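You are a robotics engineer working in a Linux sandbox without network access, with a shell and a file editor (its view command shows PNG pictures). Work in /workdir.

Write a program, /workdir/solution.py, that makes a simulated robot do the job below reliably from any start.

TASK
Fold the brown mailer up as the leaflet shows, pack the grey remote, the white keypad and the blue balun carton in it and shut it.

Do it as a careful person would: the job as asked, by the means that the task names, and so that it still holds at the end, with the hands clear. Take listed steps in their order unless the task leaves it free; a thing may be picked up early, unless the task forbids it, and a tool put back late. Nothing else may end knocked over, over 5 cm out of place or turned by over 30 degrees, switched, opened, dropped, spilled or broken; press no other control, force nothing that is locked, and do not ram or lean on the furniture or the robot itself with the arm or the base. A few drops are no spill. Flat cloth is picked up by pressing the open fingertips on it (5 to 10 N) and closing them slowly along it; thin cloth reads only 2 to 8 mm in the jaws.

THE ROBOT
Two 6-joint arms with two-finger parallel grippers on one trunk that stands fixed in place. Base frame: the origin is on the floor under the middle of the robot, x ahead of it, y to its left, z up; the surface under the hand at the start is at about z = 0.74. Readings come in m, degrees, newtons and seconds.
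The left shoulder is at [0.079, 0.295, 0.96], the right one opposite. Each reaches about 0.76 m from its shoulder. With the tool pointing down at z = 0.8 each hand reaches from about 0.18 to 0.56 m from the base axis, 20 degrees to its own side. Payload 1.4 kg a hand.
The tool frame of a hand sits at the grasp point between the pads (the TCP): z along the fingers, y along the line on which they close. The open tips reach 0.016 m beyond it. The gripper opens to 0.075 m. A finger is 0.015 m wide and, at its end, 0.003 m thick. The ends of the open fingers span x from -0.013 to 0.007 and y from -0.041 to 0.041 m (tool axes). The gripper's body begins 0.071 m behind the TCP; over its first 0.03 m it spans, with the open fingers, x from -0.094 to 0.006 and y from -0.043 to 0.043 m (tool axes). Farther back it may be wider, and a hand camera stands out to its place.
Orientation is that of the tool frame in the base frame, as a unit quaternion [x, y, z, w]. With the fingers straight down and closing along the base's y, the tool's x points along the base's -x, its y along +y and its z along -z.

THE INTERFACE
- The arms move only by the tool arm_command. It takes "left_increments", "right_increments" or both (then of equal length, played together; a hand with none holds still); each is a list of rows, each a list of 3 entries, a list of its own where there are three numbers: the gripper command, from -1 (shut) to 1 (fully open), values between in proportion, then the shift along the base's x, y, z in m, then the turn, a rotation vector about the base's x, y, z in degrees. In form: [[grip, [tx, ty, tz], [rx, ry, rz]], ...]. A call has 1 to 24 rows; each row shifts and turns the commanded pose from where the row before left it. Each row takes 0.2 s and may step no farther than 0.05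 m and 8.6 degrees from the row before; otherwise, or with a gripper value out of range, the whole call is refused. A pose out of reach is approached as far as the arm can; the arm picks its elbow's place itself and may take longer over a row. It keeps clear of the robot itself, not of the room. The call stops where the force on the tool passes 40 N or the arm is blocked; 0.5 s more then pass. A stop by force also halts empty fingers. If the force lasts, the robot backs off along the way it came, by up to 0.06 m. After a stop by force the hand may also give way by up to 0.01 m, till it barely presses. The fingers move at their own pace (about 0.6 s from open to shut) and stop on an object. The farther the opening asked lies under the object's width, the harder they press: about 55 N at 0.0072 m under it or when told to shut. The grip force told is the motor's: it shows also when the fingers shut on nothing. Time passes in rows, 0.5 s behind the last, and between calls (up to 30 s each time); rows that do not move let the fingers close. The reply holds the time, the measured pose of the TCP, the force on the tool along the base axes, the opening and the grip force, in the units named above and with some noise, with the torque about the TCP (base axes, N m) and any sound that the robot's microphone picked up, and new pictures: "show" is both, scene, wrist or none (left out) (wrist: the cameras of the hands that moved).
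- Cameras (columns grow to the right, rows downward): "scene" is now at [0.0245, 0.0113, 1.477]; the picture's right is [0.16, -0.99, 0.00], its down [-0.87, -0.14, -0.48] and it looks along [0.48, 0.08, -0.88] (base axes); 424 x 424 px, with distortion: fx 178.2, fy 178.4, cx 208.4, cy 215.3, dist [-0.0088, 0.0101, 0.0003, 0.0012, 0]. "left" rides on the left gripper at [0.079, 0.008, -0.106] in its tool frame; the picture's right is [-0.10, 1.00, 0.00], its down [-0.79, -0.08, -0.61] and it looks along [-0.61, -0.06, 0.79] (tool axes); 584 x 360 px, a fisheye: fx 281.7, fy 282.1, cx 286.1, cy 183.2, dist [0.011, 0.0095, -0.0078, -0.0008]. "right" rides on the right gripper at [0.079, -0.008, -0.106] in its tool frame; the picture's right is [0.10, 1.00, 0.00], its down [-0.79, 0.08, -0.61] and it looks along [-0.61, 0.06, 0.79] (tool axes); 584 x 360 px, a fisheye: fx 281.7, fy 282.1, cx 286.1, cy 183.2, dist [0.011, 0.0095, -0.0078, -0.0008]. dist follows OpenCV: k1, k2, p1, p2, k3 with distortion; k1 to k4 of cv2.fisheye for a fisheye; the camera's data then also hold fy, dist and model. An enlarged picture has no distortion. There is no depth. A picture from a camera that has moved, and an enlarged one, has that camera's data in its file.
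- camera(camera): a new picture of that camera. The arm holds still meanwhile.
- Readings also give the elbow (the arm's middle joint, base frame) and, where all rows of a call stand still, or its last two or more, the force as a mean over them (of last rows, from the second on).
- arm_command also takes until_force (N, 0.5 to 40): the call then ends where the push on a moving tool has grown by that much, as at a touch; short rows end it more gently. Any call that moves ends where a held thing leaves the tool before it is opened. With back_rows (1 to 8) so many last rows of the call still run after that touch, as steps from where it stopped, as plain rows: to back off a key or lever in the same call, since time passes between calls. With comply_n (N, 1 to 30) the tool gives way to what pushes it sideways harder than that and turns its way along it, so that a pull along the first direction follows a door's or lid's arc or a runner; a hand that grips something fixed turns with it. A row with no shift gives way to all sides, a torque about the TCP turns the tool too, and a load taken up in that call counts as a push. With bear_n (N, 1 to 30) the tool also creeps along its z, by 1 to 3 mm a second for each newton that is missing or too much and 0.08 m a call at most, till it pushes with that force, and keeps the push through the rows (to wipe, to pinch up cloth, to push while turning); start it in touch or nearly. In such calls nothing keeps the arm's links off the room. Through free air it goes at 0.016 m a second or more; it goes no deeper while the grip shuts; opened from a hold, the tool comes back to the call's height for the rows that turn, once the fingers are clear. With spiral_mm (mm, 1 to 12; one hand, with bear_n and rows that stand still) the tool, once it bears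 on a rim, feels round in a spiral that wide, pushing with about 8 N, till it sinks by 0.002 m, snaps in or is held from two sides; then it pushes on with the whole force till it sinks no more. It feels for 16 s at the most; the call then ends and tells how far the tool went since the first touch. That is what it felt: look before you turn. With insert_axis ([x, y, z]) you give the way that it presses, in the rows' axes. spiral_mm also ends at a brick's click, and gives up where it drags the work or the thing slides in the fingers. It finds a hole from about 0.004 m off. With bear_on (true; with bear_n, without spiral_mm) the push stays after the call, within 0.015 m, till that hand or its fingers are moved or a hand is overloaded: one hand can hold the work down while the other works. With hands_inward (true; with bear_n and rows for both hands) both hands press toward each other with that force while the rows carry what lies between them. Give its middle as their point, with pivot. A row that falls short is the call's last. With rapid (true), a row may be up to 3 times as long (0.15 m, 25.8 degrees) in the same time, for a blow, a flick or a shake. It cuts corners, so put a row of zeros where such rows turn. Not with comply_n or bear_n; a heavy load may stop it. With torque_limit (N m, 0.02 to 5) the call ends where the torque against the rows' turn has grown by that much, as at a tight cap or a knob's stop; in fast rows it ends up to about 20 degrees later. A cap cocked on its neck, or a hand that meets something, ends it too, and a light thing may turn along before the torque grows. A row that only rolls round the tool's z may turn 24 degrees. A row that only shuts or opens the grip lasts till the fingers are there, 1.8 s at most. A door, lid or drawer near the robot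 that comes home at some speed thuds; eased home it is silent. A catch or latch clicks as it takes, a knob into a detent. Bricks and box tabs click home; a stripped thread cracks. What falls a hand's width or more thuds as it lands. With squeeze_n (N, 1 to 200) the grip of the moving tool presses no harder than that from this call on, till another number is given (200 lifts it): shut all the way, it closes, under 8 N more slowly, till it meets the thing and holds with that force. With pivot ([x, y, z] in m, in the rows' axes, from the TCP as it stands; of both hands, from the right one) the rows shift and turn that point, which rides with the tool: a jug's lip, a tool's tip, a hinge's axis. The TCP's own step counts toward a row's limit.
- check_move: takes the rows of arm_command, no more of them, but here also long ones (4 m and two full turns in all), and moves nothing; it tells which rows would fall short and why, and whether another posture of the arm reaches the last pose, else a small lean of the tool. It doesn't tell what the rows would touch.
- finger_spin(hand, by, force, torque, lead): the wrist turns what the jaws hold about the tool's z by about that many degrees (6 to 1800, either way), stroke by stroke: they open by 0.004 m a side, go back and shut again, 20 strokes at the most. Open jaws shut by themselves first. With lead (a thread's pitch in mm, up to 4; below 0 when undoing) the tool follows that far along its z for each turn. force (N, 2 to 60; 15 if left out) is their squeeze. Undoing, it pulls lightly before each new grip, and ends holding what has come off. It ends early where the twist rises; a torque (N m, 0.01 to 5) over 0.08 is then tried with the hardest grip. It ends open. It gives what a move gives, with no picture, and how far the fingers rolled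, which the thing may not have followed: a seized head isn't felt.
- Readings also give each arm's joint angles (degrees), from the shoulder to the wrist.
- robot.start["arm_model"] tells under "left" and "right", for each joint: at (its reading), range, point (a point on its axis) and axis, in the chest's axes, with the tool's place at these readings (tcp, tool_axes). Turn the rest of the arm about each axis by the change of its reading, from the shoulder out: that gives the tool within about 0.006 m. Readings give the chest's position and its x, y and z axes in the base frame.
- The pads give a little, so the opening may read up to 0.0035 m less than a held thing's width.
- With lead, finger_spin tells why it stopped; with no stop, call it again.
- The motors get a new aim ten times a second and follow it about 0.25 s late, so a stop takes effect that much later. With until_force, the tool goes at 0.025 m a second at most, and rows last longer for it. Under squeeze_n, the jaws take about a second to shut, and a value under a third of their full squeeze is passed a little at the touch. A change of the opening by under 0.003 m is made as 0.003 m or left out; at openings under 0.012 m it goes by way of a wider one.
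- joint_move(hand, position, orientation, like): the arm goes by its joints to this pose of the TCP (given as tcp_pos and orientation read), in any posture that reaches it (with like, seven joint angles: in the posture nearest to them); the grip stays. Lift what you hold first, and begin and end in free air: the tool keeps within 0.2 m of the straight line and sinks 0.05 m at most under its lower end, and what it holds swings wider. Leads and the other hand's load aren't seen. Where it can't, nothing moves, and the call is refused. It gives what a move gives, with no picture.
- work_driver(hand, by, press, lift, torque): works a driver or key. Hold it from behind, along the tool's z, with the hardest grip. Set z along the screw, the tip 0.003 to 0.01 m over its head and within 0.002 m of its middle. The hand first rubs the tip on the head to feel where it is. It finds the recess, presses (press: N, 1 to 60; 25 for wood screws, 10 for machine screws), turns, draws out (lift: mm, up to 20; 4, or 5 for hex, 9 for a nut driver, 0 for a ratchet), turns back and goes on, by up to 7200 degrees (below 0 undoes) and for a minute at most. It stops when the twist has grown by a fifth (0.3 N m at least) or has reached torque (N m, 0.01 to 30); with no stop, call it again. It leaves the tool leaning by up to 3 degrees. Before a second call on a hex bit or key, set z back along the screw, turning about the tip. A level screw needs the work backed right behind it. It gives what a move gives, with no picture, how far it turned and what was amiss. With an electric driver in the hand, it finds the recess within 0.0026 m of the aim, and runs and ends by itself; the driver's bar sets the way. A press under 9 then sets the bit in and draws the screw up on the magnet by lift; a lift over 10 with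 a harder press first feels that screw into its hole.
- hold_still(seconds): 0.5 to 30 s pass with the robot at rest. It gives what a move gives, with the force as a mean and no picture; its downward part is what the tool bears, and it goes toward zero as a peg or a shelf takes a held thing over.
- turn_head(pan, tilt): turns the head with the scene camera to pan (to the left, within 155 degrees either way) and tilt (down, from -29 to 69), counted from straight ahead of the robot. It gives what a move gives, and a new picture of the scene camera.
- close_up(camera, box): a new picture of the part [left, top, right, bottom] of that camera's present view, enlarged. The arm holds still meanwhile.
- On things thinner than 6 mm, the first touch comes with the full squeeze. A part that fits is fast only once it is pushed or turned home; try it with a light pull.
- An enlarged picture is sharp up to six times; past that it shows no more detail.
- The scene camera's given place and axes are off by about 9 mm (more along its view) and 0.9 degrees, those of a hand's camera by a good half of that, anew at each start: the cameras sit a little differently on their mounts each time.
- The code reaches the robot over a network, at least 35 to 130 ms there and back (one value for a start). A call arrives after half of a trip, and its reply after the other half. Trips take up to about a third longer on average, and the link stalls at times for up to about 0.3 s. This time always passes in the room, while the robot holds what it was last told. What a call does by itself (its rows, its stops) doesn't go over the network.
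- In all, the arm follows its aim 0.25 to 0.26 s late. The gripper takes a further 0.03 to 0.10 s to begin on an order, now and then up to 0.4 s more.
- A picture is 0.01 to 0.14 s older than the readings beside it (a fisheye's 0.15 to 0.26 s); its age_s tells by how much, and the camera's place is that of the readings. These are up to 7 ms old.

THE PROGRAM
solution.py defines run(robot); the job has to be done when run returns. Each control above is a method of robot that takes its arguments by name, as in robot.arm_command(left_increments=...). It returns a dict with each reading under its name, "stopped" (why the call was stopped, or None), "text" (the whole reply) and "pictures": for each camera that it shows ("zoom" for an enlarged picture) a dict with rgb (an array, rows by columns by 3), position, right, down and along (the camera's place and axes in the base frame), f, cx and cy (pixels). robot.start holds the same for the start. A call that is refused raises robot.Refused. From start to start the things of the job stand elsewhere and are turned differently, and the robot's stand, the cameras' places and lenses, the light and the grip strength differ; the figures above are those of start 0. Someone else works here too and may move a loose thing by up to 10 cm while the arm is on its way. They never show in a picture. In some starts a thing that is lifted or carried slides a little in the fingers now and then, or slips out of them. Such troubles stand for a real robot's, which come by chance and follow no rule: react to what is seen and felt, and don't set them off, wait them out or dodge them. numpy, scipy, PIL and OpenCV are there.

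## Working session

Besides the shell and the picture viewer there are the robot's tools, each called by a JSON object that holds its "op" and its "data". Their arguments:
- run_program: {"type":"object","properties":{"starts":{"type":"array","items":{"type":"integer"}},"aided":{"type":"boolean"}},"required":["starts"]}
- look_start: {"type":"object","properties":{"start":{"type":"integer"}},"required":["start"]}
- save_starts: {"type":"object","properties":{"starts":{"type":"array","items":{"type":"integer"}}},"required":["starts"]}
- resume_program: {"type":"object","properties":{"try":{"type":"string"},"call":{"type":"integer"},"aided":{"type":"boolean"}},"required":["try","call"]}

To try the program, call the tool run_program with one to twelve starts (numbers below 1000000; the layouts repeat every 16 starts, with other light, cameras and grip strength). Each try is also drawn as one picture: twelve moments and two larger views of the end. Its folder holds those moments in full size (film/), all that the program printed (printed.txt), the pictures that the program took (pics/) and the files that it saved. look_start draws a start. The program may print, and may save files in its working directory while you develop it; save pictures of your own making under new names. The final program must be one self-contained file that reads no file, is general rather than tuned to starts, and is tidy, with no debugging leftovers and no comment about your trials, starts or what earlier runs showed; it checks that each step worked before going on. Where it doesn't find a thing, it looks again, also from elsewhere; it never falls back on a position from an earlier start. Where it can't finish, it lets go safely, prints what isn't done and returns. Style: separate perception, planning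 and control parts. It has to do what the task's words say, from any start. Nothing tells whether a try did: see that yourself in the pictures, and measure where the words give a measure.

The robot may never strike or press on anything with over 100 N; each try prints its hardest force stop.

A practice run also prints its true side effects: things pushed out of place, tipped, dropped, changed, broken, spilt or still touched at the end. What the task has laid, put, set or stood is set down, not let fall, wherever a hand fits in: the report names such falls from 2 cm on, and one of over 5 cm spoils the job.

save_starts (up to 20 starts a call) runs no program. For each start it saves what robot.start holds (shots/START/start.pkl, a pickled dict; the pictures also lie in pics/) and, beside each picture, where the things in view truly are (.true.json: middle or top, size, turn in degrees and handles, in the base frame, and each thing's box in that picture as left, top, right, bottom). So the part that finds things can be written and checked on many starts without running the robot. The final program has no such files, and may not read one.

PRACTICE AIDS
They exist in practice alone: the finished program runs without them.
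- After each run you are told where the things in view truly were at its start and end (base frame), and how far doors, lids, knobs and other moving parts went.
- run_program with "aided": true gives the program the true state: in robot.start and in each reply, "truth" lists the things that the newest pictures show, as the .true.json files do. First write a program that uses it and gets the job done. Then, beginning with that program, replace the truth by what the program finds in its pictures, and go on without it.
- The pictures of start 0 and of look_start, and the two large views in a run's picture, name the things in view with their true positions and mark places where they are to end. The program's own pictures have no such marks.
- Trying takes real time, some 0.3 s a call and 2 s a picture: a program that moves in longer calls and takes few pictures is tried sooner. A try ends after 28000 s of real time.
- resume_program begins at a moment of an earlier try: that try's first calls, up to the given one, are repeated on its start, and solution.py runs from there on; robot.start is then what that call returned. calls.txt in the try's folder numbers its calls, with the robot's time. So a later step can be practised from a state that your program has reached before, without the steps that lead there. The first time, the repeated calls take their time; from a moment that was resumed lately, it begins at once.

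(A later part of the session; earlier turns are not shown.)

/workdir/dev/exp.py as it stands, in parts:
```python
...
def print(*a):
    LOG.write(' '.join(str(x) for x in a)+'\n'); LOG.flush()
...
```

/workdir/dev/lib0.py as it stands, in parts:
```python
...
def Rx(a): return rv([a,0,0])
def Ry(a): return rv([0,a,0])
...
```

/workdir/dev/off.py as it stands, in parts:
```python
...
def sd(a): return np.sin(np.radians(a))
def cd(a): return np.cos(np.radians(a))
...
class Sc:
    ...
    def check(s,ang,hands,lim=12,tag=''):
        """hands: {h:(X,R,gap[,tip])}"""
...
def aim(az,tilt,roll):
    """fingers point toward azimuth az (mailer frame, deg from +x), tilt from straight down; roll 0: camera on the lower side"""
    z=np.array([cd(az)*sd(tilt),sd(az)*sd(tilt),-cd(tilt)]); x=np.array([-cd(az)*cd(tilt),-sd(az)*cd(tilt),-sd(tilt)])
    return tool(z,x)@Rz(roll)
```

```bash
cd /workdir; cat > dev/t5.py <<'E'
exec(open('/workdir/dev/off.py').read())
def lean(R,ax,ay): return Ry(ay)@Rx(ax)@R
for cx,yaw in ((0.39,-90),(0.39,-100),(0.41,-100)):
  S=Sc(cx,0,yaw); print(cx,yaw)
  for ax in (0,15,25):
    R=lean(aim(180,7,90),ax,0); S.check({'front':88},{'right':((146,182,0),R,75,(6,-37.5,16))},tag='lift ax%d'%ax,lim=3)
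  for az in (180,165):
    S.check({'front':88,'wingR':20},{'right':((150,175,2),aim(az,60,90),75,(0,-37.5,16))},tag='sled az%d'%az,lim=3)
    S.check({'front':88,'wingR':40},{'right':((125,165,3),aim(az,52,90),0)},tag='shut az%d'%az,lim=3)
print('front')
S=Sc(0.40)
H=((5,25,3),lean(aim(0,0,0),0,-25),0)
for th in (0,40):
    S.check({'front':th},{'left':H,'right':((35,-56.5-67*cd(th),67*sd(th)),aim(90,7,-90),75,(0,37.5,16))},tag=str(th))
H=((-20,25,3),lean(aim(70,0,0),0,-20),0)
for th in (0,40):
    S.check({'front':th},{'left':H,'right':((40,-56.5-67*cd(th),67*sd(th)),lean(aim(90,7,-90),0,20),75,(6,37.5,16))},tag=str(th))
E
python3 dev/t5.py
```

```text
0.39 -90
lift ax0 | r UNREACH tip/wingR:1
lift ax15 | r q[18 71 42 50 88 18] tip/wingR:0
lift ax25 | r q[19 58 69 26 91 18] tip/wingR:0
sled az180 | r UNREACH
shut az180 | r q[ 3 90 21 65 38  5]
sled az165 | r q[ 0 67 67 21 33 29]
shut az165 | r q[ 3 67 70 21 41 28]
0.39 -100
lift ax0 | r UNREACH tip/wingR:1
lift ax15 | r q[16 60 64 39 90 25] tip/wingR:0
lift ax25 | r q[18 52 82 20 95 25] tip/wingR:0
sled az180 | r q[-3 67 68 33 31 14]
shut az180 | r q[ 0 67 70 31 39 16]
sled az165 | r q[-3 56 93 -2 37 39]
shut az165 | r q[ 0 57 93  1 44 37]
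0.41 -100
lift ax0 | r UNREACH tip/wingR:1
lift ax15 | r q[15 66 53 45 90 24] tip/wingR:0
lift ax25 | r q[17 56 75 24 95 24] tip/wingR:0
sled az180 | r q[-3 72 57 39 31 15]
shut az180 | r q[ 0 71 60 36 39 16]
sled az165 | r q[-3 60 85  2 37 39]
shut az165 | r q[ 0 60 86  5 44 37]
front
0 | l q[ 36  49  87  29  70 -51] tip/base:0 | r q[ 53  40 105  32  96 -37] tip/front:0 | arms 15 (rail,finger)
40 | l q[ 36  49  87  29  70 -51] tip/base:0 | r q[ 51  36  99  40  95 -39] tip/front:-0 | arms 1 (rail,finger)
0 | l q[30 54 79 37 73 11] tip/base:-1 | r q[ 46  29 124   8  82 -41] tip/front:-1 | arms 35 (cam,finger)
40 | l q[30 54 79 37 73 11] tip/base:-1 | r q[ 45  24 119  18  81 -43] tip/front:-0 | arms 38 (rail,finger)
```

```bash
cd /workdir; ls . src dev; wc -l src/* dev/*.py; cat src/a_geom.py src/d_control.py
```

```text
.:
__pycache__
dev
pics
runs
shots
solution.py
src
start0

dev:
e1.py
e2.py
e3.py
e4.py
e5.py
e6.py
e7.py
exp.py
kin.py
l.sh
lib0.py
mk.sh
model0.py
mont.py
off.py
rec.py
t1.py
t2.py
t3.py
t4.py
t5.py
util.py
x1.py
x2.py
x3.py
x4.py
x5.py
xh.py

src:
a_geom.py
d_control.py
  160 src/a_geom.py
  113 src/d_control.py
   26 dev/e1.py
   24 dev/e2.py
   17 dev/e3.py
   21 dev/e4.py
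   17 dev/e5.py
   20 dev/e6.py
   18 dev/e7.py
   14 dev/exp.py
   29 dev/kin.py
   69 dev/lib0.py
   39 dev/model0.py
   20 dev/mont.py
   86 dev/off.py
   44 dev/rec.py
   14 dev/t1.py
   20 dev/t2.py
   20 dev/t3.py
   27 dev/t4.py
   17 dev/t5.py
   26 dev/util.py
   39 dev/x1.py
   21 dev/x2.py
   11 dev/x3.py
   19 dev/x4.py
    5 dev/x5.py
   76 dev/xh.py
 1012 total
import cv2
import numpy as np
from scipy.spatial.transform import Rotation

# ---------------------------------------------------------------------------
# Geometry. Lengths are millimetres and angles degrees throughout.
# ---------------------------------------------------------------------------

SIDES = (1, -1)
HAND_NAME = {1: 'right', -1: 'left'}
UP = np.array([0.0, 0.0, 1.0])
TABLE_Z = 740.0


def sin(a):
    return np.sin(np.radians(a))


def cos(a):
    return np.cos(np.radians(a))


def atan2(y, x):
    return np.degrees(np.arctan2(y, x))


def wrap(a, period=360.0):
    return (a + period / 2) % period - period / 2


def vec(*xs):
    return np.array(xs, float)


def norm(v):
    return float(np.linalg.norm(v))


def unit(v):
    return np.asarray(v, float) / norm(v)


def turn(rotation_vector):
    return cv2.Rodrigues(np.radians(np.asarray(rotation_vector, float)))[0]


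def turn_z(a):
    return turn((0, 0, a))


def turn_vector(matrix):
    return Rotation.from_matrix(matrix).as_rotvec(degrees=True)


class Pose:
    """A rigid placement: rotation R and position p."""

    def __init__(self, R=None, p=(0, 0, 0)):
        self.R = np.eye(3) if R is None else R
        self.p = np.array(p, float)

    def __matmul__(self, other):
        return Pose(self.R @ other.R, self.R @ other.p + self.p)

    def __call__(self, points):
        return np.asarray(points, float) @ self.R.T + self.p

    def inverse(self):
        return Pose(self.R.T, -self.R.T @ self.p)

    def shifted(self, offset):
        return Pose(self.R, self.p + offset)

    @property
    def yaw(self):
        return atan2(self.R[1, 0], self.R[0, 0])


def flat_pose(x, y, yaw, z=TABLE_Z):
    return Pose(turn_z(yaw), (x, y, z))


def pointing(azimuth, tilt, roll=0.0):
    """Tool axes with the fingers leaning by tilt toward azimuth; at roll 0 the camera trails."""
    z = vec(cos(azimuth) * sin(tilt), sin(azimuth) * sin(tilt), -cos(tilt))
    x = vec(-cos(azimuth) * cos(tilt), -sin(azimuth) * cos(tilt), -sin(tilt))
    return np.column_stack([x, np.cross(z, x), z]) @ turn_z(roll)


# ---------------------------------------------------------------------------
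# The arms
# ---------------------------------------------------------------------------

JOINT_RANGE = np.array([[-148, 173], [-88, 118], [2, 175], [-88, 88], [2, 178], [-118, 118]], float)
UPPER_ARM, FOREARM, FOREARM_KINK, WRIST_LINK = 264.0, 252.3, 13.76, 73.7
WRIST_IN_TOOL = vec(-44.0, 0.0, -166.4)
TIP = 16.0
OPEN = 75.0


def shoulder(side):
    return vec(60.0, -300.0 * side, 960.0)


def joints_for(side, tool):
    """Joint angles that reach a tool pose, or None beyond the arm's length."""
    reach = tool(WRIST_IN_TOOL) - shoulder(side)
    heading = atan2(reach[1], reach[0])
    out, across = vec(cos(heading), sin(heading), 0), vec(-sin(heading), cos(heading), 0)
    x, z = tool.R[:, 0], tool.R[:, 2]
    pitch = atan2(z @ out, z[2]) % 360
    link = out * sin(pitch) + UP * cos(pitch)
    reach = reach - WRIST_LINK * link
    r, h = reach @ out - 20.0, reach[2]
    c = (r * r + h * h - UPPER_ARM ** 2 - FOREARM ** 2) / (2 * UPPER_ARM * FOREARM)
    if abs(c) > 1:
        return None
    bend = np.degrees(np.arccos(c))
    q2 = atan2(r, h) - atan2(FOREARM * sin(bend), UPPER_ARM + FOREARM * cos(bend))
    q3 = bend + FOREARM_KINK
    x0 = np.cross(across, link)
    return vec(side * heading, q2, q3, pitch - q2 - q3, 90 - side * np.degrees(np.arcsin(z @ across)),
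               side * atan2(np.cross(x0, x) @ z, x0 @ x))


def arm_shape(side, q):
    """Tool pose and the chain (shoulder, elbow, forearm end, wrist) for joint angles q."""
    heading, pitch = side * q[0], q[1] + q[2] + q[3]
    out, across = vec(cos(heading), sin(heading), 0), vec(-sin(heading), cos(heading), 0)
    chain = [shoulder(side) + 20.0 * out]
    for length, a in ((UPPER_ARM, q[1]), (FOREARM, q[1] + q[2] - FOREARM_KINK), (WRIST_LINK, pitch)):
        chain.append(chain[-1] + length * (out * sin(a) + UP * cos(a)))
    link = out * sin(pitch) + UP * cos(pitch)
    swing = side * (90 - q[4])
    z, x = link * cos(swing) + across * sin(swing), np.cross(across, link)
    R = np.column_stack([x, np.cross(z, x), z]) @ turn_z(side * q[5])
    return Pose(R, chain[-1] - R @ WRIST_IN_TOOL), np.array(chain)


def joint_margin(side, tool):
    """Degrees left to the nearest joint limit; a nearly straight elbow counts as a limit."""
    q = joints_for(side, tool)
    if q is None:
        return -180.0
    return min(np.minimum(q - JOINT_RANGE[:, 0], JOINT_RANGE[:, 1] - q).min(), q[2] - FOREARM_KINK - 12)


JOINT_STIFFNESS = vec(350, 400, 550, 35, 17, 11)


def leaning(side, tool, force, point=(0, 0, TIP)):
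    """The pose to command so that a point of the tool, blocked where it is, presses with this force (N)."""
    q = joints_for(side, tool)
    if q is None:
        return tool
    before = arm_shape(side, q)[0]
    slopes = np.array([arm_shape(side, q + 0.1 * step)[0](point) - before(point) for step in np.eye(6)])
    torques = slopes @ np.asarray(force, float) / (1000 * np.radians(0.1))
    after = arm_shape(side, q + np.degrees(torques / JOINT_STIFFNESS))[0]
    return Pose(after.R @ before.R.T @ tool.R, tool.p + after.p - before.p)


# ---------------------------------------------------------------------------
# Control
# ---------------------------------------------------------------------------

ROW_TIME, ROWS_PER_CALL, ROW_TURN = 0.2, 24, 8.0
FAST, SLOW, CREEP = 200.0, 60.0, 25.0


class Setback(Exception):
    """A step did not go as planned."""


class Arms:
    """Drives both arms. Free moves start from the measured pose, so the sag of the soft joints does not add up."""

    def __init__(self, robot):
        self.robot = robot
        self.reading = robot.start
        self.aim = {s: self.tool(s) for s in SIDES}
        self.opening = {s: self.gap(s) for s in SIDES}

    def tool(self, side):
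        name = HAND_NAME[side]
        return Pose(Rotation.from_quat(self.reading[name + '_orientation']).as_matrix(),
                    1000 * np.array(self.reading[name + '_tcp_pos']))

    def gap(self, side):
        return 1000 * self.reading[HAND_NAME[side] + '_finger_gap']

    def force(self, side):
        return np.array(self.reading[HAND_NAME[side] + '_ft_force'])

    def wait(self, seconds):
        self.reading = self.robot.hold_still(seconds=seconds)

    def _between(self, side, a, b, speed):
        """Poses from a to b, one a row. Wide turns follow the joints, so that they stay within range."""
        swing = turn_vector(b.R @ a.R.T)
        qa, qb = joints_for(side, a), joints_for(side, b)
        by_joints = norm(swing) > 30 and qa is not None and qb is not None
        n = max(1, int(np.ceil(max(norm(b.p - a.p) / (speed * ROW_TIME), norm(swing) / ROW_TURN) - 1e-6)))
        while True:
            steps = np.arange(1, n + 1) / n
            turns = [arm_shape(side, qa + t * (qb - qa))[0].R if by_joints else turn(t * swing) @ a.R for t in steps]
            turns[-1] = b.R
            if all(norm(turn_vector(v @ u.T)) <= ROW_TURN + 0.3 for u, v in zip([a.R] + turns, turns)):
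                return [Pose(R, a.p + t * (b.p - a.p)) for R, t in zip(turns, steps)]
            n += 1

    def _rows(self, side, path, speed):
        """Rows for a path of poses; a plain number in it sets the opening from there on."""
        poses, openings, at, opening = [], [], self.aim[side], self.opening[side]
        for item in path:
            if isinstance(item, Pose):
                leg = self._between(side, at, item, speed)
                poses, openings, at = poses + leg, openings + [opening] * len(leg), item
            else:
                opening = float(item)
        if not poses or openings[-1] != opening:
            poses, openings = poses + [at], openings + [opening]
        rows, at = [], self.aim[side]
        for pose, opening in zip(poses, openings):
            rows.append([2 * opening / OPEN - 1, ((pose.p - at.p) / 1000).tolist(), turn_vector(pose.R @ at.R.T).tolist()])
            at = pose
        self.aim[side], self.opening[side] = at, opening
        return rows

    def follow_both(self, paths, speed=SLOW, **options):
        """Goes on from the last aim, which keeps a preload. True where the paths ran to their end."""
        rows = {s: self._rows(s, path, speed) for s, path in paths.items()}
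        length = max(len(r) for r in rows.values())
        for r in rows.values():
            r += [[r[-1][0], [0, 0, 0], [0, 0, 0]]] * (length - len(r))
        for first in range(0, length, ROWS_PER_CALL):
            part = {HAND_NAME[s] + '_increments': r[first:first + ROWS_PER_CALL] for s, r in rows.items()}
            self.reading = self.robot.arm_command(show='none', **part, **options)
            if self.reading['stopped'] or any('out of reach' in key for key in self.reading):
                for side in rows:
                    self.aim[side] = self.tool(side)
                return False
        return True

    def follow(self, side, *path, **options):
        return self.follow_both({side: path}, **options)

    def shift(self, side, offset, **options):
        return self.follow(side, self.aim[side].shifted(offset), **options)

    def move_both(self, paths, speed=FAST, **options):
        for side in paths:
            self.aim[side] = self.tool(side)
        return self.follow_both(paths, speed, **options)

    def move(self, side, *path, **options):
        return self.move_both({side: path}, **options)

    def settle(self, side, tolerance=1.5, tries=3):
        """Corrects a free hand until it reads what it aims at."""
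        goal = self.aim[side]
        for _ in range(tries):
            if norm(goal.p - self.tool(side).p) > tolerance:
                self.move(side, goal)
        self.aim[side] = goal

    def touch(self, side, depth, force=6):
        """Lowers the hand until it meets something."""
        return not self.shift(side, -UP * depth, speed=CREEP, until_force=force)

    def bear(self, side, force):
        """Presses along the fingers and keeps pressing while the other hand works."""
        self.follow(side, *[self.aim[side]] * 6, bear_n=force, bear_on=True)
```

```bash
cd /workdir; cat dev/rec.py dev/xh.py dev/x5.py dev/mk.sh dev/l.sh
```

```text
import pickle as _pickle
np.set_printoptions(precision=1, suppress=True, linewidth=200)
_LOG = open('log.txt', 'w')
def dbg(*a):
    _LOG.write(' '.join(('%.1f' % x) if isinstance(x, float) else str(x) for x in a) + '\n'); _LOG.flush()
_NAMES = {'front wall': 'front', 'back wall': 'back', 'lid': 'lid', 'tuck flap': 'tuck'}
for _s, _k in (('right', 'R'), ('left', 'L')):
    _NAMES.update({_s + ' front ear': 'fear' + _k, _s + ' back ear': 'bear' + _k, _s + ' outer wall': 'outer' + _k, _s + ' wall top': 'top' + _k, _s + ' inner wall': 'inner' + _k, _s + ' lid wing': 'wing' + _k})
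class Rec:
    """dev wrapper: keeps truth, logs stops and saves a record of calls"""
    def __init__(s, robot):
        s._r = robot; s.Refused = robot.Refused; s.truth = {}; s.ang = {}; s.calls = []; s.n = 0; s.t = 0; s.fresh = set()
        s.start = dict(robot.start); s._take('start', {}, robot.start)
        s.start.update(s.hold_still(seconds=0.5))
    def _take(s, name, kw, r):
        s.t = r.get('time_s', s.t)
        if r.get('truth'): s.fresh = set()
        for t in r.get('truth', []) or []:
            n = t['name'].replace('brown mailer ', ''); s.truth[n] = t
            if 'now' in t: s.ang[_NAMES.get(n, n)] = t['now']; s.fresh.add(_NAMES.get(n, n))
        if r.get('stopped') and 'until_force' not in kw: dbg('  STOP', s.n, r['stopped'][:90])
        for k, v in r.items():
            if k not in ('text', 'stopped') and (isinstance(v, str) or 'sound' in k) and 'times' not in k and 'stopped in' not in k and k not in ('taken', 'stops so far'): dbg('  NOTE', s.n, k, ':', str(v)[:150])
        s.calls.append(dict(n=s.n, name=name, kw=kw, ang=dict(s.ang), fresh=set(s.fresh), box=s.truth.get('brown mailer'),
                            r={k: v for k, v in r.items() if k not in ('pictures', 'text', 'truth', 'arm_model')}, pics=list(r.get('pictures', {}) or {}),
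                            items={k: v for k, v in s.truth.items() if k in ('grey remote', 'white keypad', 'blue balun carton')}))
    def __getattr__(s, name):
        f = getattr(s._r, name)
        def call(**kw):
            r = f(**kw); s.n += 1; s._take(name, kw, r); return r
        return call
    def save(s): _pickle.dump(s.calls, open('rec.pkl', 'wb'))
    def box(s):
        t = s.truth['brown mailer']; return flat_pose(1000 * t['centre'][0], 1000 * t['centre'][1], t['yaw'])
    def show(s, tag=''):
        t = s.truth.get('brown mailer')
        if t: dbg(tag, '#%d t%.0f' % (s.n, s.t), ' '.join('%s%s=%.0f' % (k, '' if k in s.fresh else '?', v) for k, v in s.ang.items() if abs(v) > 0.9), '| box', int(t['centre'][0] * 1000), int(t['centre'][1] * 1000), t['yaw'], ('tilt %s' % t['tilt']) if t['tilt'] else '')
    def zoom(s, X, half_mm):
        if 'scene' not in s.__dict__: s.scene = s.camera(camera='scene')['pictures']['scene']
        p = s.scene; d = np.array(X) / 1000 - p['position']; z = d @ p['along']
        u, v, h = p['cx'] + p['f'] * (d @ p['right']) / z, p['cy'] + p['f'] * (d @ p['down']) / z, p['f'] * half_mm / 1000 / z
        return s.close_up(camera='scene', box=[int(u - h), int(v - h), int(u + h), int(v + h)])
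def at(B,X,R,tip=(0,0,TIP)): return B@Pose(R,np.array(X,float)-R@np.array(tip,float))
def rep(s,tag,tip=(0,0,TIP)):
    T=A.tool(s); B=r.box(); dbg(tag,'tip',B.inverse()(T(tip)),'err',B.R.T@(T.p-A.aim[s].p),'rot',B.R.T@turn_vector(T.R@A.aim[s].R.T),'F',B.R.T@A.force(s),'oF',B.R.T@A.force(-s))
def run(robot):
    global r,A
    r=Rec(robot); A=Arms(r)
    try: body()
    finally: r.save()
DOWN=pointing(0,0,0)
def park(*sides): A.move_both({s:[Pose(DOWN,(300,-330*s,930))] for s in sides or SIDES})
def hold(s,X,R=None,gap=40,F=22,over=110):
    B=r.box(); R=pointing(90,0,0) if R is None else R
    A.move(s,gap,at(B,(X[0],X[1],over),R),at(B,(X[0],X[1],25),R)); A.settle(s,3,tries=1)
    A.touch(s,45); A.bear(s,F); rep(s,'hold')
def release(s,up=100): A.shift(s,UP*up,speed=FAST)
def drag(goal,F=4):
    for k in range(8):
        B=r.box(); c=B((0,20,0)); d=goal((0,20,0))-c; a=wrap(goal.yaw-B.yaw)
        if norm(d)<8 and abs(a)<2: break
        f=min(1,50/max(abs(a),1)); a*=f/0.75; d=d*f/0.75
        P=lambda s,t,z: Pose(DOWN,c+d*t+turn_z(a*(t-0.5))@vec(0,-s*85,0)+UP*z)
        A.move_both({s:[0,P(s,0,70),P(s,0,36)] for s in SIDES})
        for s in SIDES: A.touch(s,40)
        z={s:A.aim[s].p[2]-TABLE_Z for s in SIDES}
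        A.follow_both({s:[A.aim[s]]*2+[P(s,t,z[s]) for t in (0.33,0.67,1)] for s in SIDES},speed=80,bear_n=F)
        dbg(A.force(1),A.force(-1))
        A.follow_both({s:[A.aim[s].shifted(UP*50)] for s in SIDES},speed=FAST); r.show('drag %s %.0f'%(d,a))


def lift_edge(s,X,az,roll,r0,tilt=8,F=8,gap=75,angles=(10,),over=60,verbose=False):
    B=r.box(); R=pointing(az,tilt,roll); d=vec(cos(az),sin(az),0); tip=(0,np.sign(R[:,1]@d)*-gap/2,TIP); X=vec(*X,0)
    L=lambda: B.inverse()(A.tool(s)(tip))
    A.move(s,gap,at(B,X-11*d+UP*over,R,tip)); A.move(s,at(B,X-11*d+UP*14,R,tip))
    A.touch(s,32,force=9); t0=L(); T=Pose(B.R@R,A.tool(s)(tip)-B.R@R@tip)
    A.follow(s,leaning(s,T,-4*UP,tip),leaning(s,T.shifted(B.R@d*18),B.R@(3*d-4*UP),tip),speed=25); t1=L()
    T=Pose(B.R@R,A.tool(s)(tip)-B.R@R@tip); T.p[2]=min(T.p[2],(B(t0)-B.R@R@tip)[2])
    A.follow(s,leaning(s,T,B.R@(F*d-4*UP),tip),speed=30); t2=L(); f=B.R.T@A.force(s); out=[]
    for a in angles:
        radial=d*cos(a)-UP*sin(a); X=r0*(d-radial)
        A.follow(s,leaning(s,T.shifted(B.R@X),B.R@(F*radial+1.5*UP),tip),speed=30); sink=(L()-t2-X)@radial
        out.append('%d:%.0f(%.1f)'%(a,max(r.ang.values()),sink))
        if sink>6: break
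    dbg('edge tilt',tilt,'F',F,t0,t1,t2,'F',f,*out)
    return sink<=6
def lift_ear(s,e,to=50):
    B=r.box()
    for tilt,F in ((6,9),(9,10),(3,10),(7,11)):
        ok=lift_edge(s,(s*146.5,e*85),90+90*s,90*s,52,tilt,F,angles=(8,16,24,32,40),over=70)
        if ok: A.wait(4)
        A.shift(s,B.R@vec(s*50,0,20),speed=FAST); r.show('let go')
        if ok: return
    raise Setback('ear')
def sled(s,e,y,az,tilt=66,x1=78,to=50,gap=75):
    B=r.box(); R=pointing(az,tilt,90*s); tip=(0,-np.sign(R[2,1])*gap/2,TIP)
    A.move(s,gap,at(B,(s*175,e*y,45),R,tip)); A.move(s,at(B,(s*160,e*y,16),R,tip)); rep(s,'ready',tip)
    A.touch(s,35,9); rep(s,'touch',tip); z0=B.inverse()(A.tool(s)(tip))[2]
    for x in (130,105,95,85,x1):
        A.follow(s,leaning(s,at(B,(s*x,e*y,z0),R,tip),B.R@vec(-2*s,0,-1),tip),speed=30); rep(s,x,tip); r.show()
    r.zoom(B((120*s,80*e,0)),120); r0=y-56.5
    for th in (15,30,to):
        A.follow(s,leaning(s,at(B,(s*x1,e*(56.5+r0*cos(th)),z0+r0*sin(th)-2),R,tip),B.R@(4*vec(0,-e*sin(th),cos(th))),tip),speed=30); rep(s,th,tip); r.show()
    r.zoom(B((120*s,80*e,0)),120); A.wait(8)
    A.shift(s,B.R@vec(s*90,0,10),speed=100); r.show('out')
def lean(R,ax,ay): return turn((0,ay,0))@turn((ax,0,0))@R
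def fold_front(to,start=15,x=72):
    B=r.box(); s=1
    def P(th,r0=47,F=0,dz=0):
        gap=np.interp(th,(60,148),(55,35)); R=lean(pointing(90,0,-90),np.interp(th,(60,148),(15,0)),20); tip=(0,gap/2,TIP)
        T=at(B,(x,-56.5-r0*cos(th)-2*sin(th),1.5+r0*sin(th)-2*cos(th)+dz),R,tip)
        return gap,leaning(s,T,B.R@vec(0,sin(th),cos(th))*F,tip)
    A.move(s,*P(10,75,0,90)); A.move(s,*P(10,75))
    for th in [a for a in (15,30,50,70,90,110,130) if start<=a<to]+[to]:
        A.follow(s,*P(th,F=5*(th>15)),speed=50); rep(s,th,(0,A.opening[s]/2,TIP)); r.show()
    for k in range(3): A.wait(5); r.show()
    r.zoom(B((0,-30,30)),160)
    A.follow(s,P(to-25)[1],P(to-50)[1],P(to-75)[1],P(to-85,80)[1],P(to-85,80,0,50)[1],speed=100); r.show('out'); A.wait(10); r.show()
def body():
    release(-1,40); hold(-1,(-65,22),lean(pointing(70,0,0),0,-12),gap=0,F=26,over=40)
    fold_front(148)
    release(-1,60); hold(-1,(-60,5),pointing(0,0,0),gap=60,F=26,over=100)
    park(1); r.zoom(r.box()((0,0,30)),200)
#!/bin/bash
cd /workdir; cat src/*.py dev/rec.py "$@" > solution.py; python3 -m py_compile solution.py
#!/bin/bash
cd /workdir; for d in $(ls -d runs/* | tail -${1:-1}); do echo $d; cut -c1-${2:-210} $d/log.txt; done
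```

```bash
cd /workdir; cat dev/off.py dev/model0.py dev/t5.py dev/mont.py dev/util.py; ls pics runs | head -80; cat shots/0/pics/000_scene.true.json | head -c 3500
```

```text
"""offline planning helpers (mailer frame, mm)"""
import numpy as np, cv2, pickle
from scipy.spatial.transform import Rotation as Rot
from scipy.spatial import cKDTree
np.set_printoptions(precision=1,suppress=True,linewidth=200)
exec(open('/workdir/dev/lib0.py').read().split('class Bot')[0].replace('precision=4','precision=1'))
exec(open('/workdir/dev/model0.py').read())
def sd(a): return np.sin(np.radians(a))
def cd(a): return np.cos(np.radians(a))
LIM=np.array([[-148,173],[-88,118],[2,175],[-88,88],[2,178],[-118,118.]])
def ik(h,p,R):
    s=1 if h=='right' else -1
    W=p-0.1664*R[:,2]-0.044*R[:,0]; S=np.array([0.06,-0.3*s,0.96]); d=W-S
    psi=np.arctan2(d[1],d[0]); er=np.array([np.cos(psi),np.sin(psi),0]); et=np.array([-er[1],er[0],0]); z=R[:,2]
    phi=np.arctan2(z@er,z[2])%(2*np.pi)
    link=er*np.sin(phi)+np.array([0,0,np.cos(phi)]); J4=W-0.0737*link
    r=(J4-S)@er-0.02; hh=(J4-S)[2]; D=np.hypot(r,hh); a,b=0.264,0.2523
    c=(D*D-a*a-b*b)/(2*a*b)
    if c>1: return None,None
    e=np.arccos(max(c,-1)); q2=np.arctan2(r,hh)-np.arctan2(b*np.sin(e),a+b*np.cos(e)); q3=e+np.radians(13.76)
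    x0=np.cross(et,link)
    q6=np.arctan2(np.cross(x0,R[:,0])@z,x0@R[:,0])
    q=np.degrees([s*psi,q2,q3,phi-q2-q3,np.pi/2-s*np.arcsin(z@et),s*q6])
    E=S+er*(0.02+a*np.sin(q2))+[0,0,a*np.cos(q2)]
    return q,dict(W=W,J4=J4,E=E,S=S,x0=x0,et=et)
def margin(q): return -99 if q is None else np.minimum(q-LIM[:,0],LIM[:,1]-q).min()
def grip_pts(gap):
    P=[];L=[]
    for z in np.r_[16:-73:-4]:
        xl=np.interp(-z,[-16,40,57,72],[-6,-55,-95,-95]); th=np.interp(-z,[-16,0,20,40,60,72],[2,5,10,17,24.5,27])
        for x in np.linspace(xl,6,max(3,int((6-xl)/5))):
            for s in (-1,1):
                for y in (0,th): P.append((x,s*(gap/2+y),z)); L.append('tip' if z>-10 else 'finger')
    for x in np.linspace(-95,6,15):
        for y in np.linspace(-43,43,13):
            for z in (-72,-87): P.append((x,y,z)); L.append('rail')
    for a in range(0,360,20):
        for z in range(-90,-150,-10): P.append((-45+30*cd(a),30*sd(a),z)); L.append('motor')
    for x in range(-15,75,8):
        for y in (-12,12):
            for z in (-118,-132): P.append((x,y,z)); L.append('camarm')
    for x in (65,82,100):
        for y in (-25,0,25):
            for z in (-100,-120,-140): P.append((x,y,z)); L.append('cam')
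    return np.array(P,float)/1000,np.array(L)
SPH=Rot.random(120,random_state=0).apply([0,0,1])
def arm_pts(h,p,R,gap):
    q,J=ik(h,p,R); P,L=grip_pts(gap); P=P@R.T+p
    if q is not None:
        ex=[J['W']+0.042*SPH,J['W']-0.035*J['x0']+0.035*SPH,J['J4']+0.045*SPH]+[J['J4']+(J['E']-J['J4'])*t+0.04*SPH for t in np.linspace(0.15,1,7)]
        P=np.vstack([P]+ex); L=np.r_[L,['wrist']*360,['fore']*840]
    return q,P,L
def panel_pts(ang,R,t):
    out={}
    for n,(Rp,tp) in frames(ang,R,t).items():
        pts=PANELS[n][3]; lo,hi=pts.min(0),pts.max(0)
        g=np.array([(x,y) for x in np.arange(lo[0],hi[0],0.004) for y in np.arange(lo[1],hi[1],0.004) if cv2.pointPolygonTest((pts*1000).astype(np.float32),(x*1000,y*1000),False)>=0]) if n not in _C else None
        if g is not None: _C[n]=np.vstack([g]+[np.linspace(a,b,int(np.linalg.norm(b-a)/0.003)+2) for a,b in zip(pts,np.roll(pts,-1,0))])
        out[n]=np.c_[_C[n],np.zeros(len(_C[n]))]@Rp.T+tp
    return out
_C={}
class Sc:
    def __init__(s,x=0.41,y=0,yaw=-90): s.R=Rz(yaw); s.t=np.array([x,y,0.74])
    def pose(s,X,R,tip=(0,0,16)):
        R=s.R@R; return s.t+s.R@np.array(X)/1000-R@np.array(tip)/1000,R
    def check(s,ang,hands,lim=12,tag=''):
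        """hands: {h:(X,R,gap[,tip])}"""
        PP=panel_pts(ang,s.R,s.t+[0,0,0.0015]); cl={}; txt=tag
        for h,v in hands.items():
            p,R=s.pose(v[0],v[1],*v[3:]); q,P,L=arm_pts(h,p,R,v[2]); cl[h]=(P,L)
            txt+=f' | {h[0]} '+('UNREACH' if q is None else 'q'+str(np.round(q).astype(int))+(' LIMIT' if margin(q)<3 else ''))
            for part in dict.fromkeys(L):
                Q=P[L==part]; T=cKDTree(Q)
                zz=(Q[:,2].min()-0.74)*1000
                if zz<lim and part not in('tip',) and (part!='finger' or zz<4): txt+=f' {part}/table:{zz:.0f}'
                for n,X in PP.items():
                    d=T.query(X,distance_upper_bound=0.03)[0].min()*1000-1.5
                    if d<(lim if part not in('tip','finger') else 5): txt+=f' {part}/{n}:{d:.0f}'
        if len(cl)==2:
            d,i=cKDTree(cl['left'][0]).query(cl['right'][0]); k=d.argmin()
            txt+=f" | arms {d[k]*1000:.0f} ({cl['left'][1][i[k]]},{cl['right'][1][k]})"
        print(txt)
def aim(az,tilt,roll):
    """fingers point toward azimuth az (mailer frame, deg from +x), tilt from straight down; roll 0: camera on the lower side"""
    z=np.array([cd(az)*sd(tilt),sd(az)*sd(tilt),-cd(tilt)]); x=np.array([-cd(az)*cd(tilt),-sd(az)*cd(tilt),-sd(tilt)])
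    return tool(z,x)@Rz(roll)
import cv2
def mirror(pts): return [(-x,y) for x,y in pts][::-1]
def sym(half): return half+mirror(half)
def make_panels():
    notch=[(11*np.cos(a),-123+11*np.sin(a)) for a in np.radians([90,60,30,0])]
    corner=[(62.3+20*np.cos(a),293.8-20+20*np.sin(a)) for a in np.radians([0,22,45,68,90])]
    P={'base':(None,None,None,sym([(98.3,-56.5),(98.3,56.5)])),
       'front':('base',(0,-56.5),(-1,0),sym(notch+[(94.8,-123),(94.8,-56.5)])[:-1]),
       'back':('base',(0,56.5),(1,0),sym([(94.8,56.5),(94.8,123.4)])),
       'lid':('back',(0,123.4),(1,0),sym([(87.1,123.4),(87.1,232.8)])),
       'tuck':('lid',(0,232.8),(1,0),sym([(82.3,232.8)]+corner))}
    right={'fear':('front',94.8,[(94.8,-121),(121,-120),(146.5,-107),(146.5,-63),(143,-59.5),(94.8,-59.5)]),
       'bear':('back',94.8,[(94.8,59.5),(143,59.5),(146.5,63),(146.5,107),(121,120),(94.8,121)]),
       'wing':('lid',87.1,[(87.1,126.5),(100,128.5),(113,135.5),(128,151),(144.5,174),(144.5,208),(87.1,227)]),
       'outer':('base',98.3,[(98.3,-57.5),(165.3,-57.5),(165.3,57.5),(98.3,57.5)]),
       'top':('outer',165.3,[(165.3,-53.6),(172.2,-53.6),(172.2,53.6),(165.3,53.6)]),
       'inner':('top',172.2,[(172.2,-53.6),(237,-50.7),(237,50.7),(172.2,53.6)])}
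    for n,(par,x,pts) in right.items():
        sided=par in right
        P[n+'R']=(par+'R'*sided,(x,0),(0,-1),pts)
        P[n+'L']=(par+'L'*sided,(-x,0),(0,1),mirror(pts))
    return {n:(par,None if h is None else np.array([*h,0])/1000,None if a is None else np.array([*a,0.]),np.array(pts)/1000) for n,(par,h,a,pts) in P.items()}
PANELS=make_panels()
def frames(ang,R=np.eye(3),t=np.zeros(3)):
    F={'base':(R,np.array(t,float))}
    for n,(par,h,a,_) in PANELS.items():
        if par:
            Q=rv(a*ang.get(n,0)); Rp,tp=F[par]
            F[n]=(Rp@Q,tp+Rp@(h-Q@h))
    return F
def draw(c,F,scale=2):
    im=cv2.resize(c['rgb'],None,fx=scale,fy=scale,interpolation=cv2.INTER_CUBIC)[:,:,::-1].copy()
    for n,(R,t) in F.items():
        pts=PANELS[n][3]; s=np.sign((c['position']-t)@R[:,2])*0.0015
        Q=np.vstack([np.linspace(a,b,8) for a,b in zip(pts,np.roll(pts,-1,0))])
        X=np.c_[Q,np.full(len(Q),s)]@R.T+t
        uv=(project(c,X)+0.5)*scale-0.5
        cv2.polylines(im,[np.round(uv*8).astype(np.int32)],True,(255,0,0),1,cv2.LINE_AA,3)
    return im
exec(open('/workdir/dev/off.py').read())
def lean(R,ax,ay): return Ry(ay)@Rx(ax)@R
for cx,yaw in ((0.39,-90),(0.39,-100),(0.41,-100)):
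  S=Sc(cx,0,yaw); print(cx,yaw)
  for ax in (0,15,25):
    R=lean(aim(180,7,90),ax,0); S.check({'front':88},{'right':((146,182,0),R,75,(6,-37.5,16))},tag='lift ax%d'%ax,lim=3)
  for az in (180,165):
    S.check({'front':88,'wingR':20},{'right':((150,175,2),aim(az,60,90),75,(0,-37.5,16))},tag='sled az%d'%az,lim=3)
    S.check({'front':88,'wingR':40},{'right':((125,165,3),aim(az,52,90),0)},tag='shut az%d'%az,lim=3)
print('front')
S=Sc(0.40)
H=((5,25,3),lean(aim(0,0,0),0,-25),0)
for th in (0,40):
    S.check({'front':th},{'left':H,'right':((35,-56.5-67*cd(th),67*sd(th)),aim(90,7,-90),75,(0,37.5,16))},tag=str(th))
H=((-20,25,3),lean(aim(70,0,0),0,-20),0)
for th in (0,40):
    S.check({'front':th},{'left':H,'right':((40,-56.5-67*cd(th),67*sd(th)),lean(aim(90,7,-90),0,20),75,(6,37.5,16))},tag=str(th))
import sys,cv2,numpy as np,glob
# usage: mont.py run cols scale ids...
run=sys.argv[1]
d=sorted(glob.glob('/workdir/runs/*'))[-1] if run=='last' else glob.glob(f'/workdir/runs/{int(run):03d}_*')[0]
cols=int(sys.argv[2]); sc=float(sys.argv[3]); ids=sys.argv[4:]
fs=[]
if not ids or ids[0].startswith('+'):
    lo=int(ids[0][1:]) if ids else 1
    fs=[f for f in sorted(glob.glob(d+'/pics/*.png')) if int(f.split('/')[-1].split('_')[0])>=lo and (len(ids)<2 or any(k in f for k in ids[1:]))]
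else:
    for i in ids:
        fs+=sorted(glob.glob(d+(f'/pics/{int(i):03d}_*.png' if i.isdigit() else '/'+i)))
ims=[]
for f in fs:
    im=cv2.imread(f); im=cv2.resize(im,None,fx=sc,fy=sc,interpolation=cv2.INTER_AREA if sc<1 else cv2.INTER_CUBIC)
    cv2.putText(im,f.split('/')[-1][:-4],(4,16),0,0.5,(0,0,255),1); ims.append(im)
H=max(i.shape[0] for i in ims);W=max(i.shape[1] for i in ims)
M=np.zeros((H*((len(ims)+cols-1)//cols),W*min(cols,len(ims)),3),np.uint8)
for k,im in enumerate(ims): M[k//cols*H:k//cols*H+im.shape[0],k%cols*W:k%cols*W+im.shape[1]]=im
cv2.imwrite('/workdir/pics/m.png',M); print(d,len(ims),M.shape)
import numpy as np, cv2, json
def load(path):
    c=json.load(open(path+'.json'))
    for k in ('position','right','down','along'): c[k]=np.array(c[k],float)
    c['rgb']=cv2.imread(path+'.png')[:,:,::-1].copy()
    return c
def project(c,X):
    d=np.asarray(X,float)-c['position']
    x=d@c['right'];y=d@c['down'];z=d@c['along']
    fy=c.get('fy',c['f'])
    if c.get('model')=='fisheye':
        r=np.hypot(x,y)+1e-12; th=np.arctan2(r,z); k=c['dist']; t2=th*th
        td=th*(1+t2*(k[0]+t2*(k[1]+t2*(k[2]+t2*k[3]))))
        a=x/r*td;b=y/r*td
    else:
        a=x/z;b=y/z
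        if c.get('model')=='radial':
            k1,k2,p1,p2,k3=c['dist'];r2=a*a+b*b;g=1+r2*(k1+r2*(k2+r2*k3))
            a,b=a*g+2*p1*a*b+p2*(r2+2*a*a),b*g+p1*(r2+2*b*b)+2*p2*a*b
    return np.stack([c['cx']+c['f']*a,c['cy']+fy*b],-1)
def ortho(c,centre,yaw,z,xr,yr,res):
    xs=np.arange(xr[0],xr[1],res);ys=np.arange(yr[1],yr[0],-res)
    U,V=np.meshgrid(xs,ys);a=np.radians(yaw)
    X=np.stack([centre[0]+U*np.cos(a)-V*np.sin(a),centre[1]+U*np.sin(a)+V*np.cos(a),np.full_like(U,z)],-1)
    p=project(c,X).astype(np.float32)
    return cv2.remap(c['rgb'],p[...,0],p[...,1],cv2.INTER_CUBIC)
pics:
m.png
m2.png
ortho.png

runs:
002_start1
003_start0
004_start0
005_start0
006_start0
007_start5
008_start5
009_start5
010_start9
011_start9
012_start5
013_start9
014_start5
015_start5
016_start5
017_start5
018_start9
019_start9
020_start9
021_start5
021_start9
022_start9
023_start5
024_start5
025_start5
026_start5
027_start5
028_start8
029_start8
030_start8
031_start8
032_start8
033_start8
034_start8
035_start8
036_start8
037_start8
{"time_s": 0.0, "things": [{"name": "brown mailer", "centre": [0.393, 0.149, 0.741], "size": [0.196, 0.113, 0.003], "yaw": -92.0, "tilt": 0, "foot_top_z": [0.74, 0.743], "box": [166, 205, 213, 233]}, {"name": "grey remote", "centre": [0.303, 0.374, 0.748], "size": [0.042, 0.118, 0.016], "yaw": -168.0, "tilt": 0, "foot_top_z": [0.74, 0.756], "box": [122, 223, 150, 235]}, {"name": "brown mailer inside", "top": [0.397, 0.148, 0.743], "size": [0.152, 0.086], "yaw": -92.0}, {"name": "white keypad", "centre": [0.37, -0.263, 0.748], "size": [0.042, 0.088, 0.016], "yaw": -90.0, "tilt": 0, "foot_top_z": [0.74, 0.756], "box": [277, 224, 288, 245]}, {"name": "blue balun carton", "centre": [0.577, -0.225, 0.748], "size": [0.05, 0.076, 0.016], "yaw": 12.0, "tilt": 0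, "foot_top_z": [0.74, 0.756], "box": [270, 189, 282, 200]}, {"name": "brown mailer left front ear", "centre": [0.308, 0.271, 0.741], "handles": [[0.313, 0.291, 0.741]], "moves": "turns", "axis": [1.0, -0.03, 0.0], "pivot": [0.306, 0.246, 0.741], "now": -0.0, "shut_open": [90.0, 0.0], "box": [152, 225, 166, 239]}, {"name": "brown mailer right inner wall", "centre": [0.387, -0.056, 0.741], "handles": [[0.386, -0.082, 0.741]], "moves": "turns", "axis": [-1.0, 0.03, 0.0], "pivot": [0.388, -0.023, 0.741], "now": 0.0, "shut_open": [90.0, 0.0], "box": [226, 214, 243, 237]}, {"name": "brown mailer front wall", "centre": [0.304, 0.151, 0.741], "moves": "turns", "axis": [0.03, 1.0, 0.0], "pivot": [0.337, 0.15, 0.741], "now": 0.0, "shut_open": [90.0, 0.0], "box": [162, 226, 208, 247]}, {"name": "brown mailer right wall top", "centre": [0.388, -0.02, 0.741], "moves": "turns", "axis": [-1.0, 0.03, 0.0], "pivot": [0.388, -0.017, 0.741], "now": 0.0, "shut_open": [90.0, 0.0], "box": [225, 214, 229, 235]}, {"name": "brown mailer left outer wall", "centre": [0.397, 0.28, 0.741], "moves": "turns", "axis": [1.0, -0.03, 0.0], "pivot": [0.396, 0.247, 0.741], "now": -0.0, "shut_open": [90.0, 0.0], "box": [152, 202, 172, 226]}, {"name": "brown mailer right front ear", "centre": [0.301, 0.031, 0.741], "handles": [[0.304, 0.012, 0.741]], "moves": "turns", "axis": [-1.0, 0.03, 0.0], "pivot": [0.3, 0.057, 0.741], "now": -0.0, "shut_open": [90.0, 0.0], "box": [206, 233, 220, 248]}, {"name": "brown mailer right outer wall", "centre": [0.389, 0.017, 0.741], "moves": "turns", "axis": [-1.0, 0.03, 0.0], "pivot": [0.39, 0.05, 0.741], "now": -0.0, "shut_open": [90.0, 0.0], "box": [209, 210, 228, 236]}, {"name": "brown mailer left wall top", "centre": [0.399, 0.317, 0.741], "moves": "turns", "axis": [1.0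, -0.03, 0.0], "pivot": [0.399, 0.314, 0.741], "now": 0.0, "shut_open": [90.0, 0.0], "box": [151, 203, 159, 223]}, {"name": "brown mailer left inner wall", "centre": [0.4, 0.354, 0.741], "handles": [[0.401, 0.379, 0.741]], "moves": "turns", "axis": [1.0, -0.03, 0.0], "pivot": [0.399, 0.321, 0.741], "now": 0.0, "shut_open": [90.0, 0.0], "box": [137, 202, 158, 223]}, {"name": "brown mailer left back ear", "centre": [0.486, 0.266, 0.741], "handles": [[0.482, 0.285, 0.741]], "moves": "turns", "axis": [1.0, -0.03, 0.0], "pivot": [0.487, 0.241, 0.741], "now": 0.0, "shut_open": [90.0, 0.0], "box": [164, 193, 171, 204]}, {"name": "brown mailer back wall", "centre": [0.483, 0.146, 0.741], "moves": "turns", "axis": [-0.03, -1.0, 0.0], "pivot": [0.45, 0.147, 0.741], "now": -0.0, "shut_open": [90.0, 0.0], "box": [174, 193, 215, 210]}]}
```

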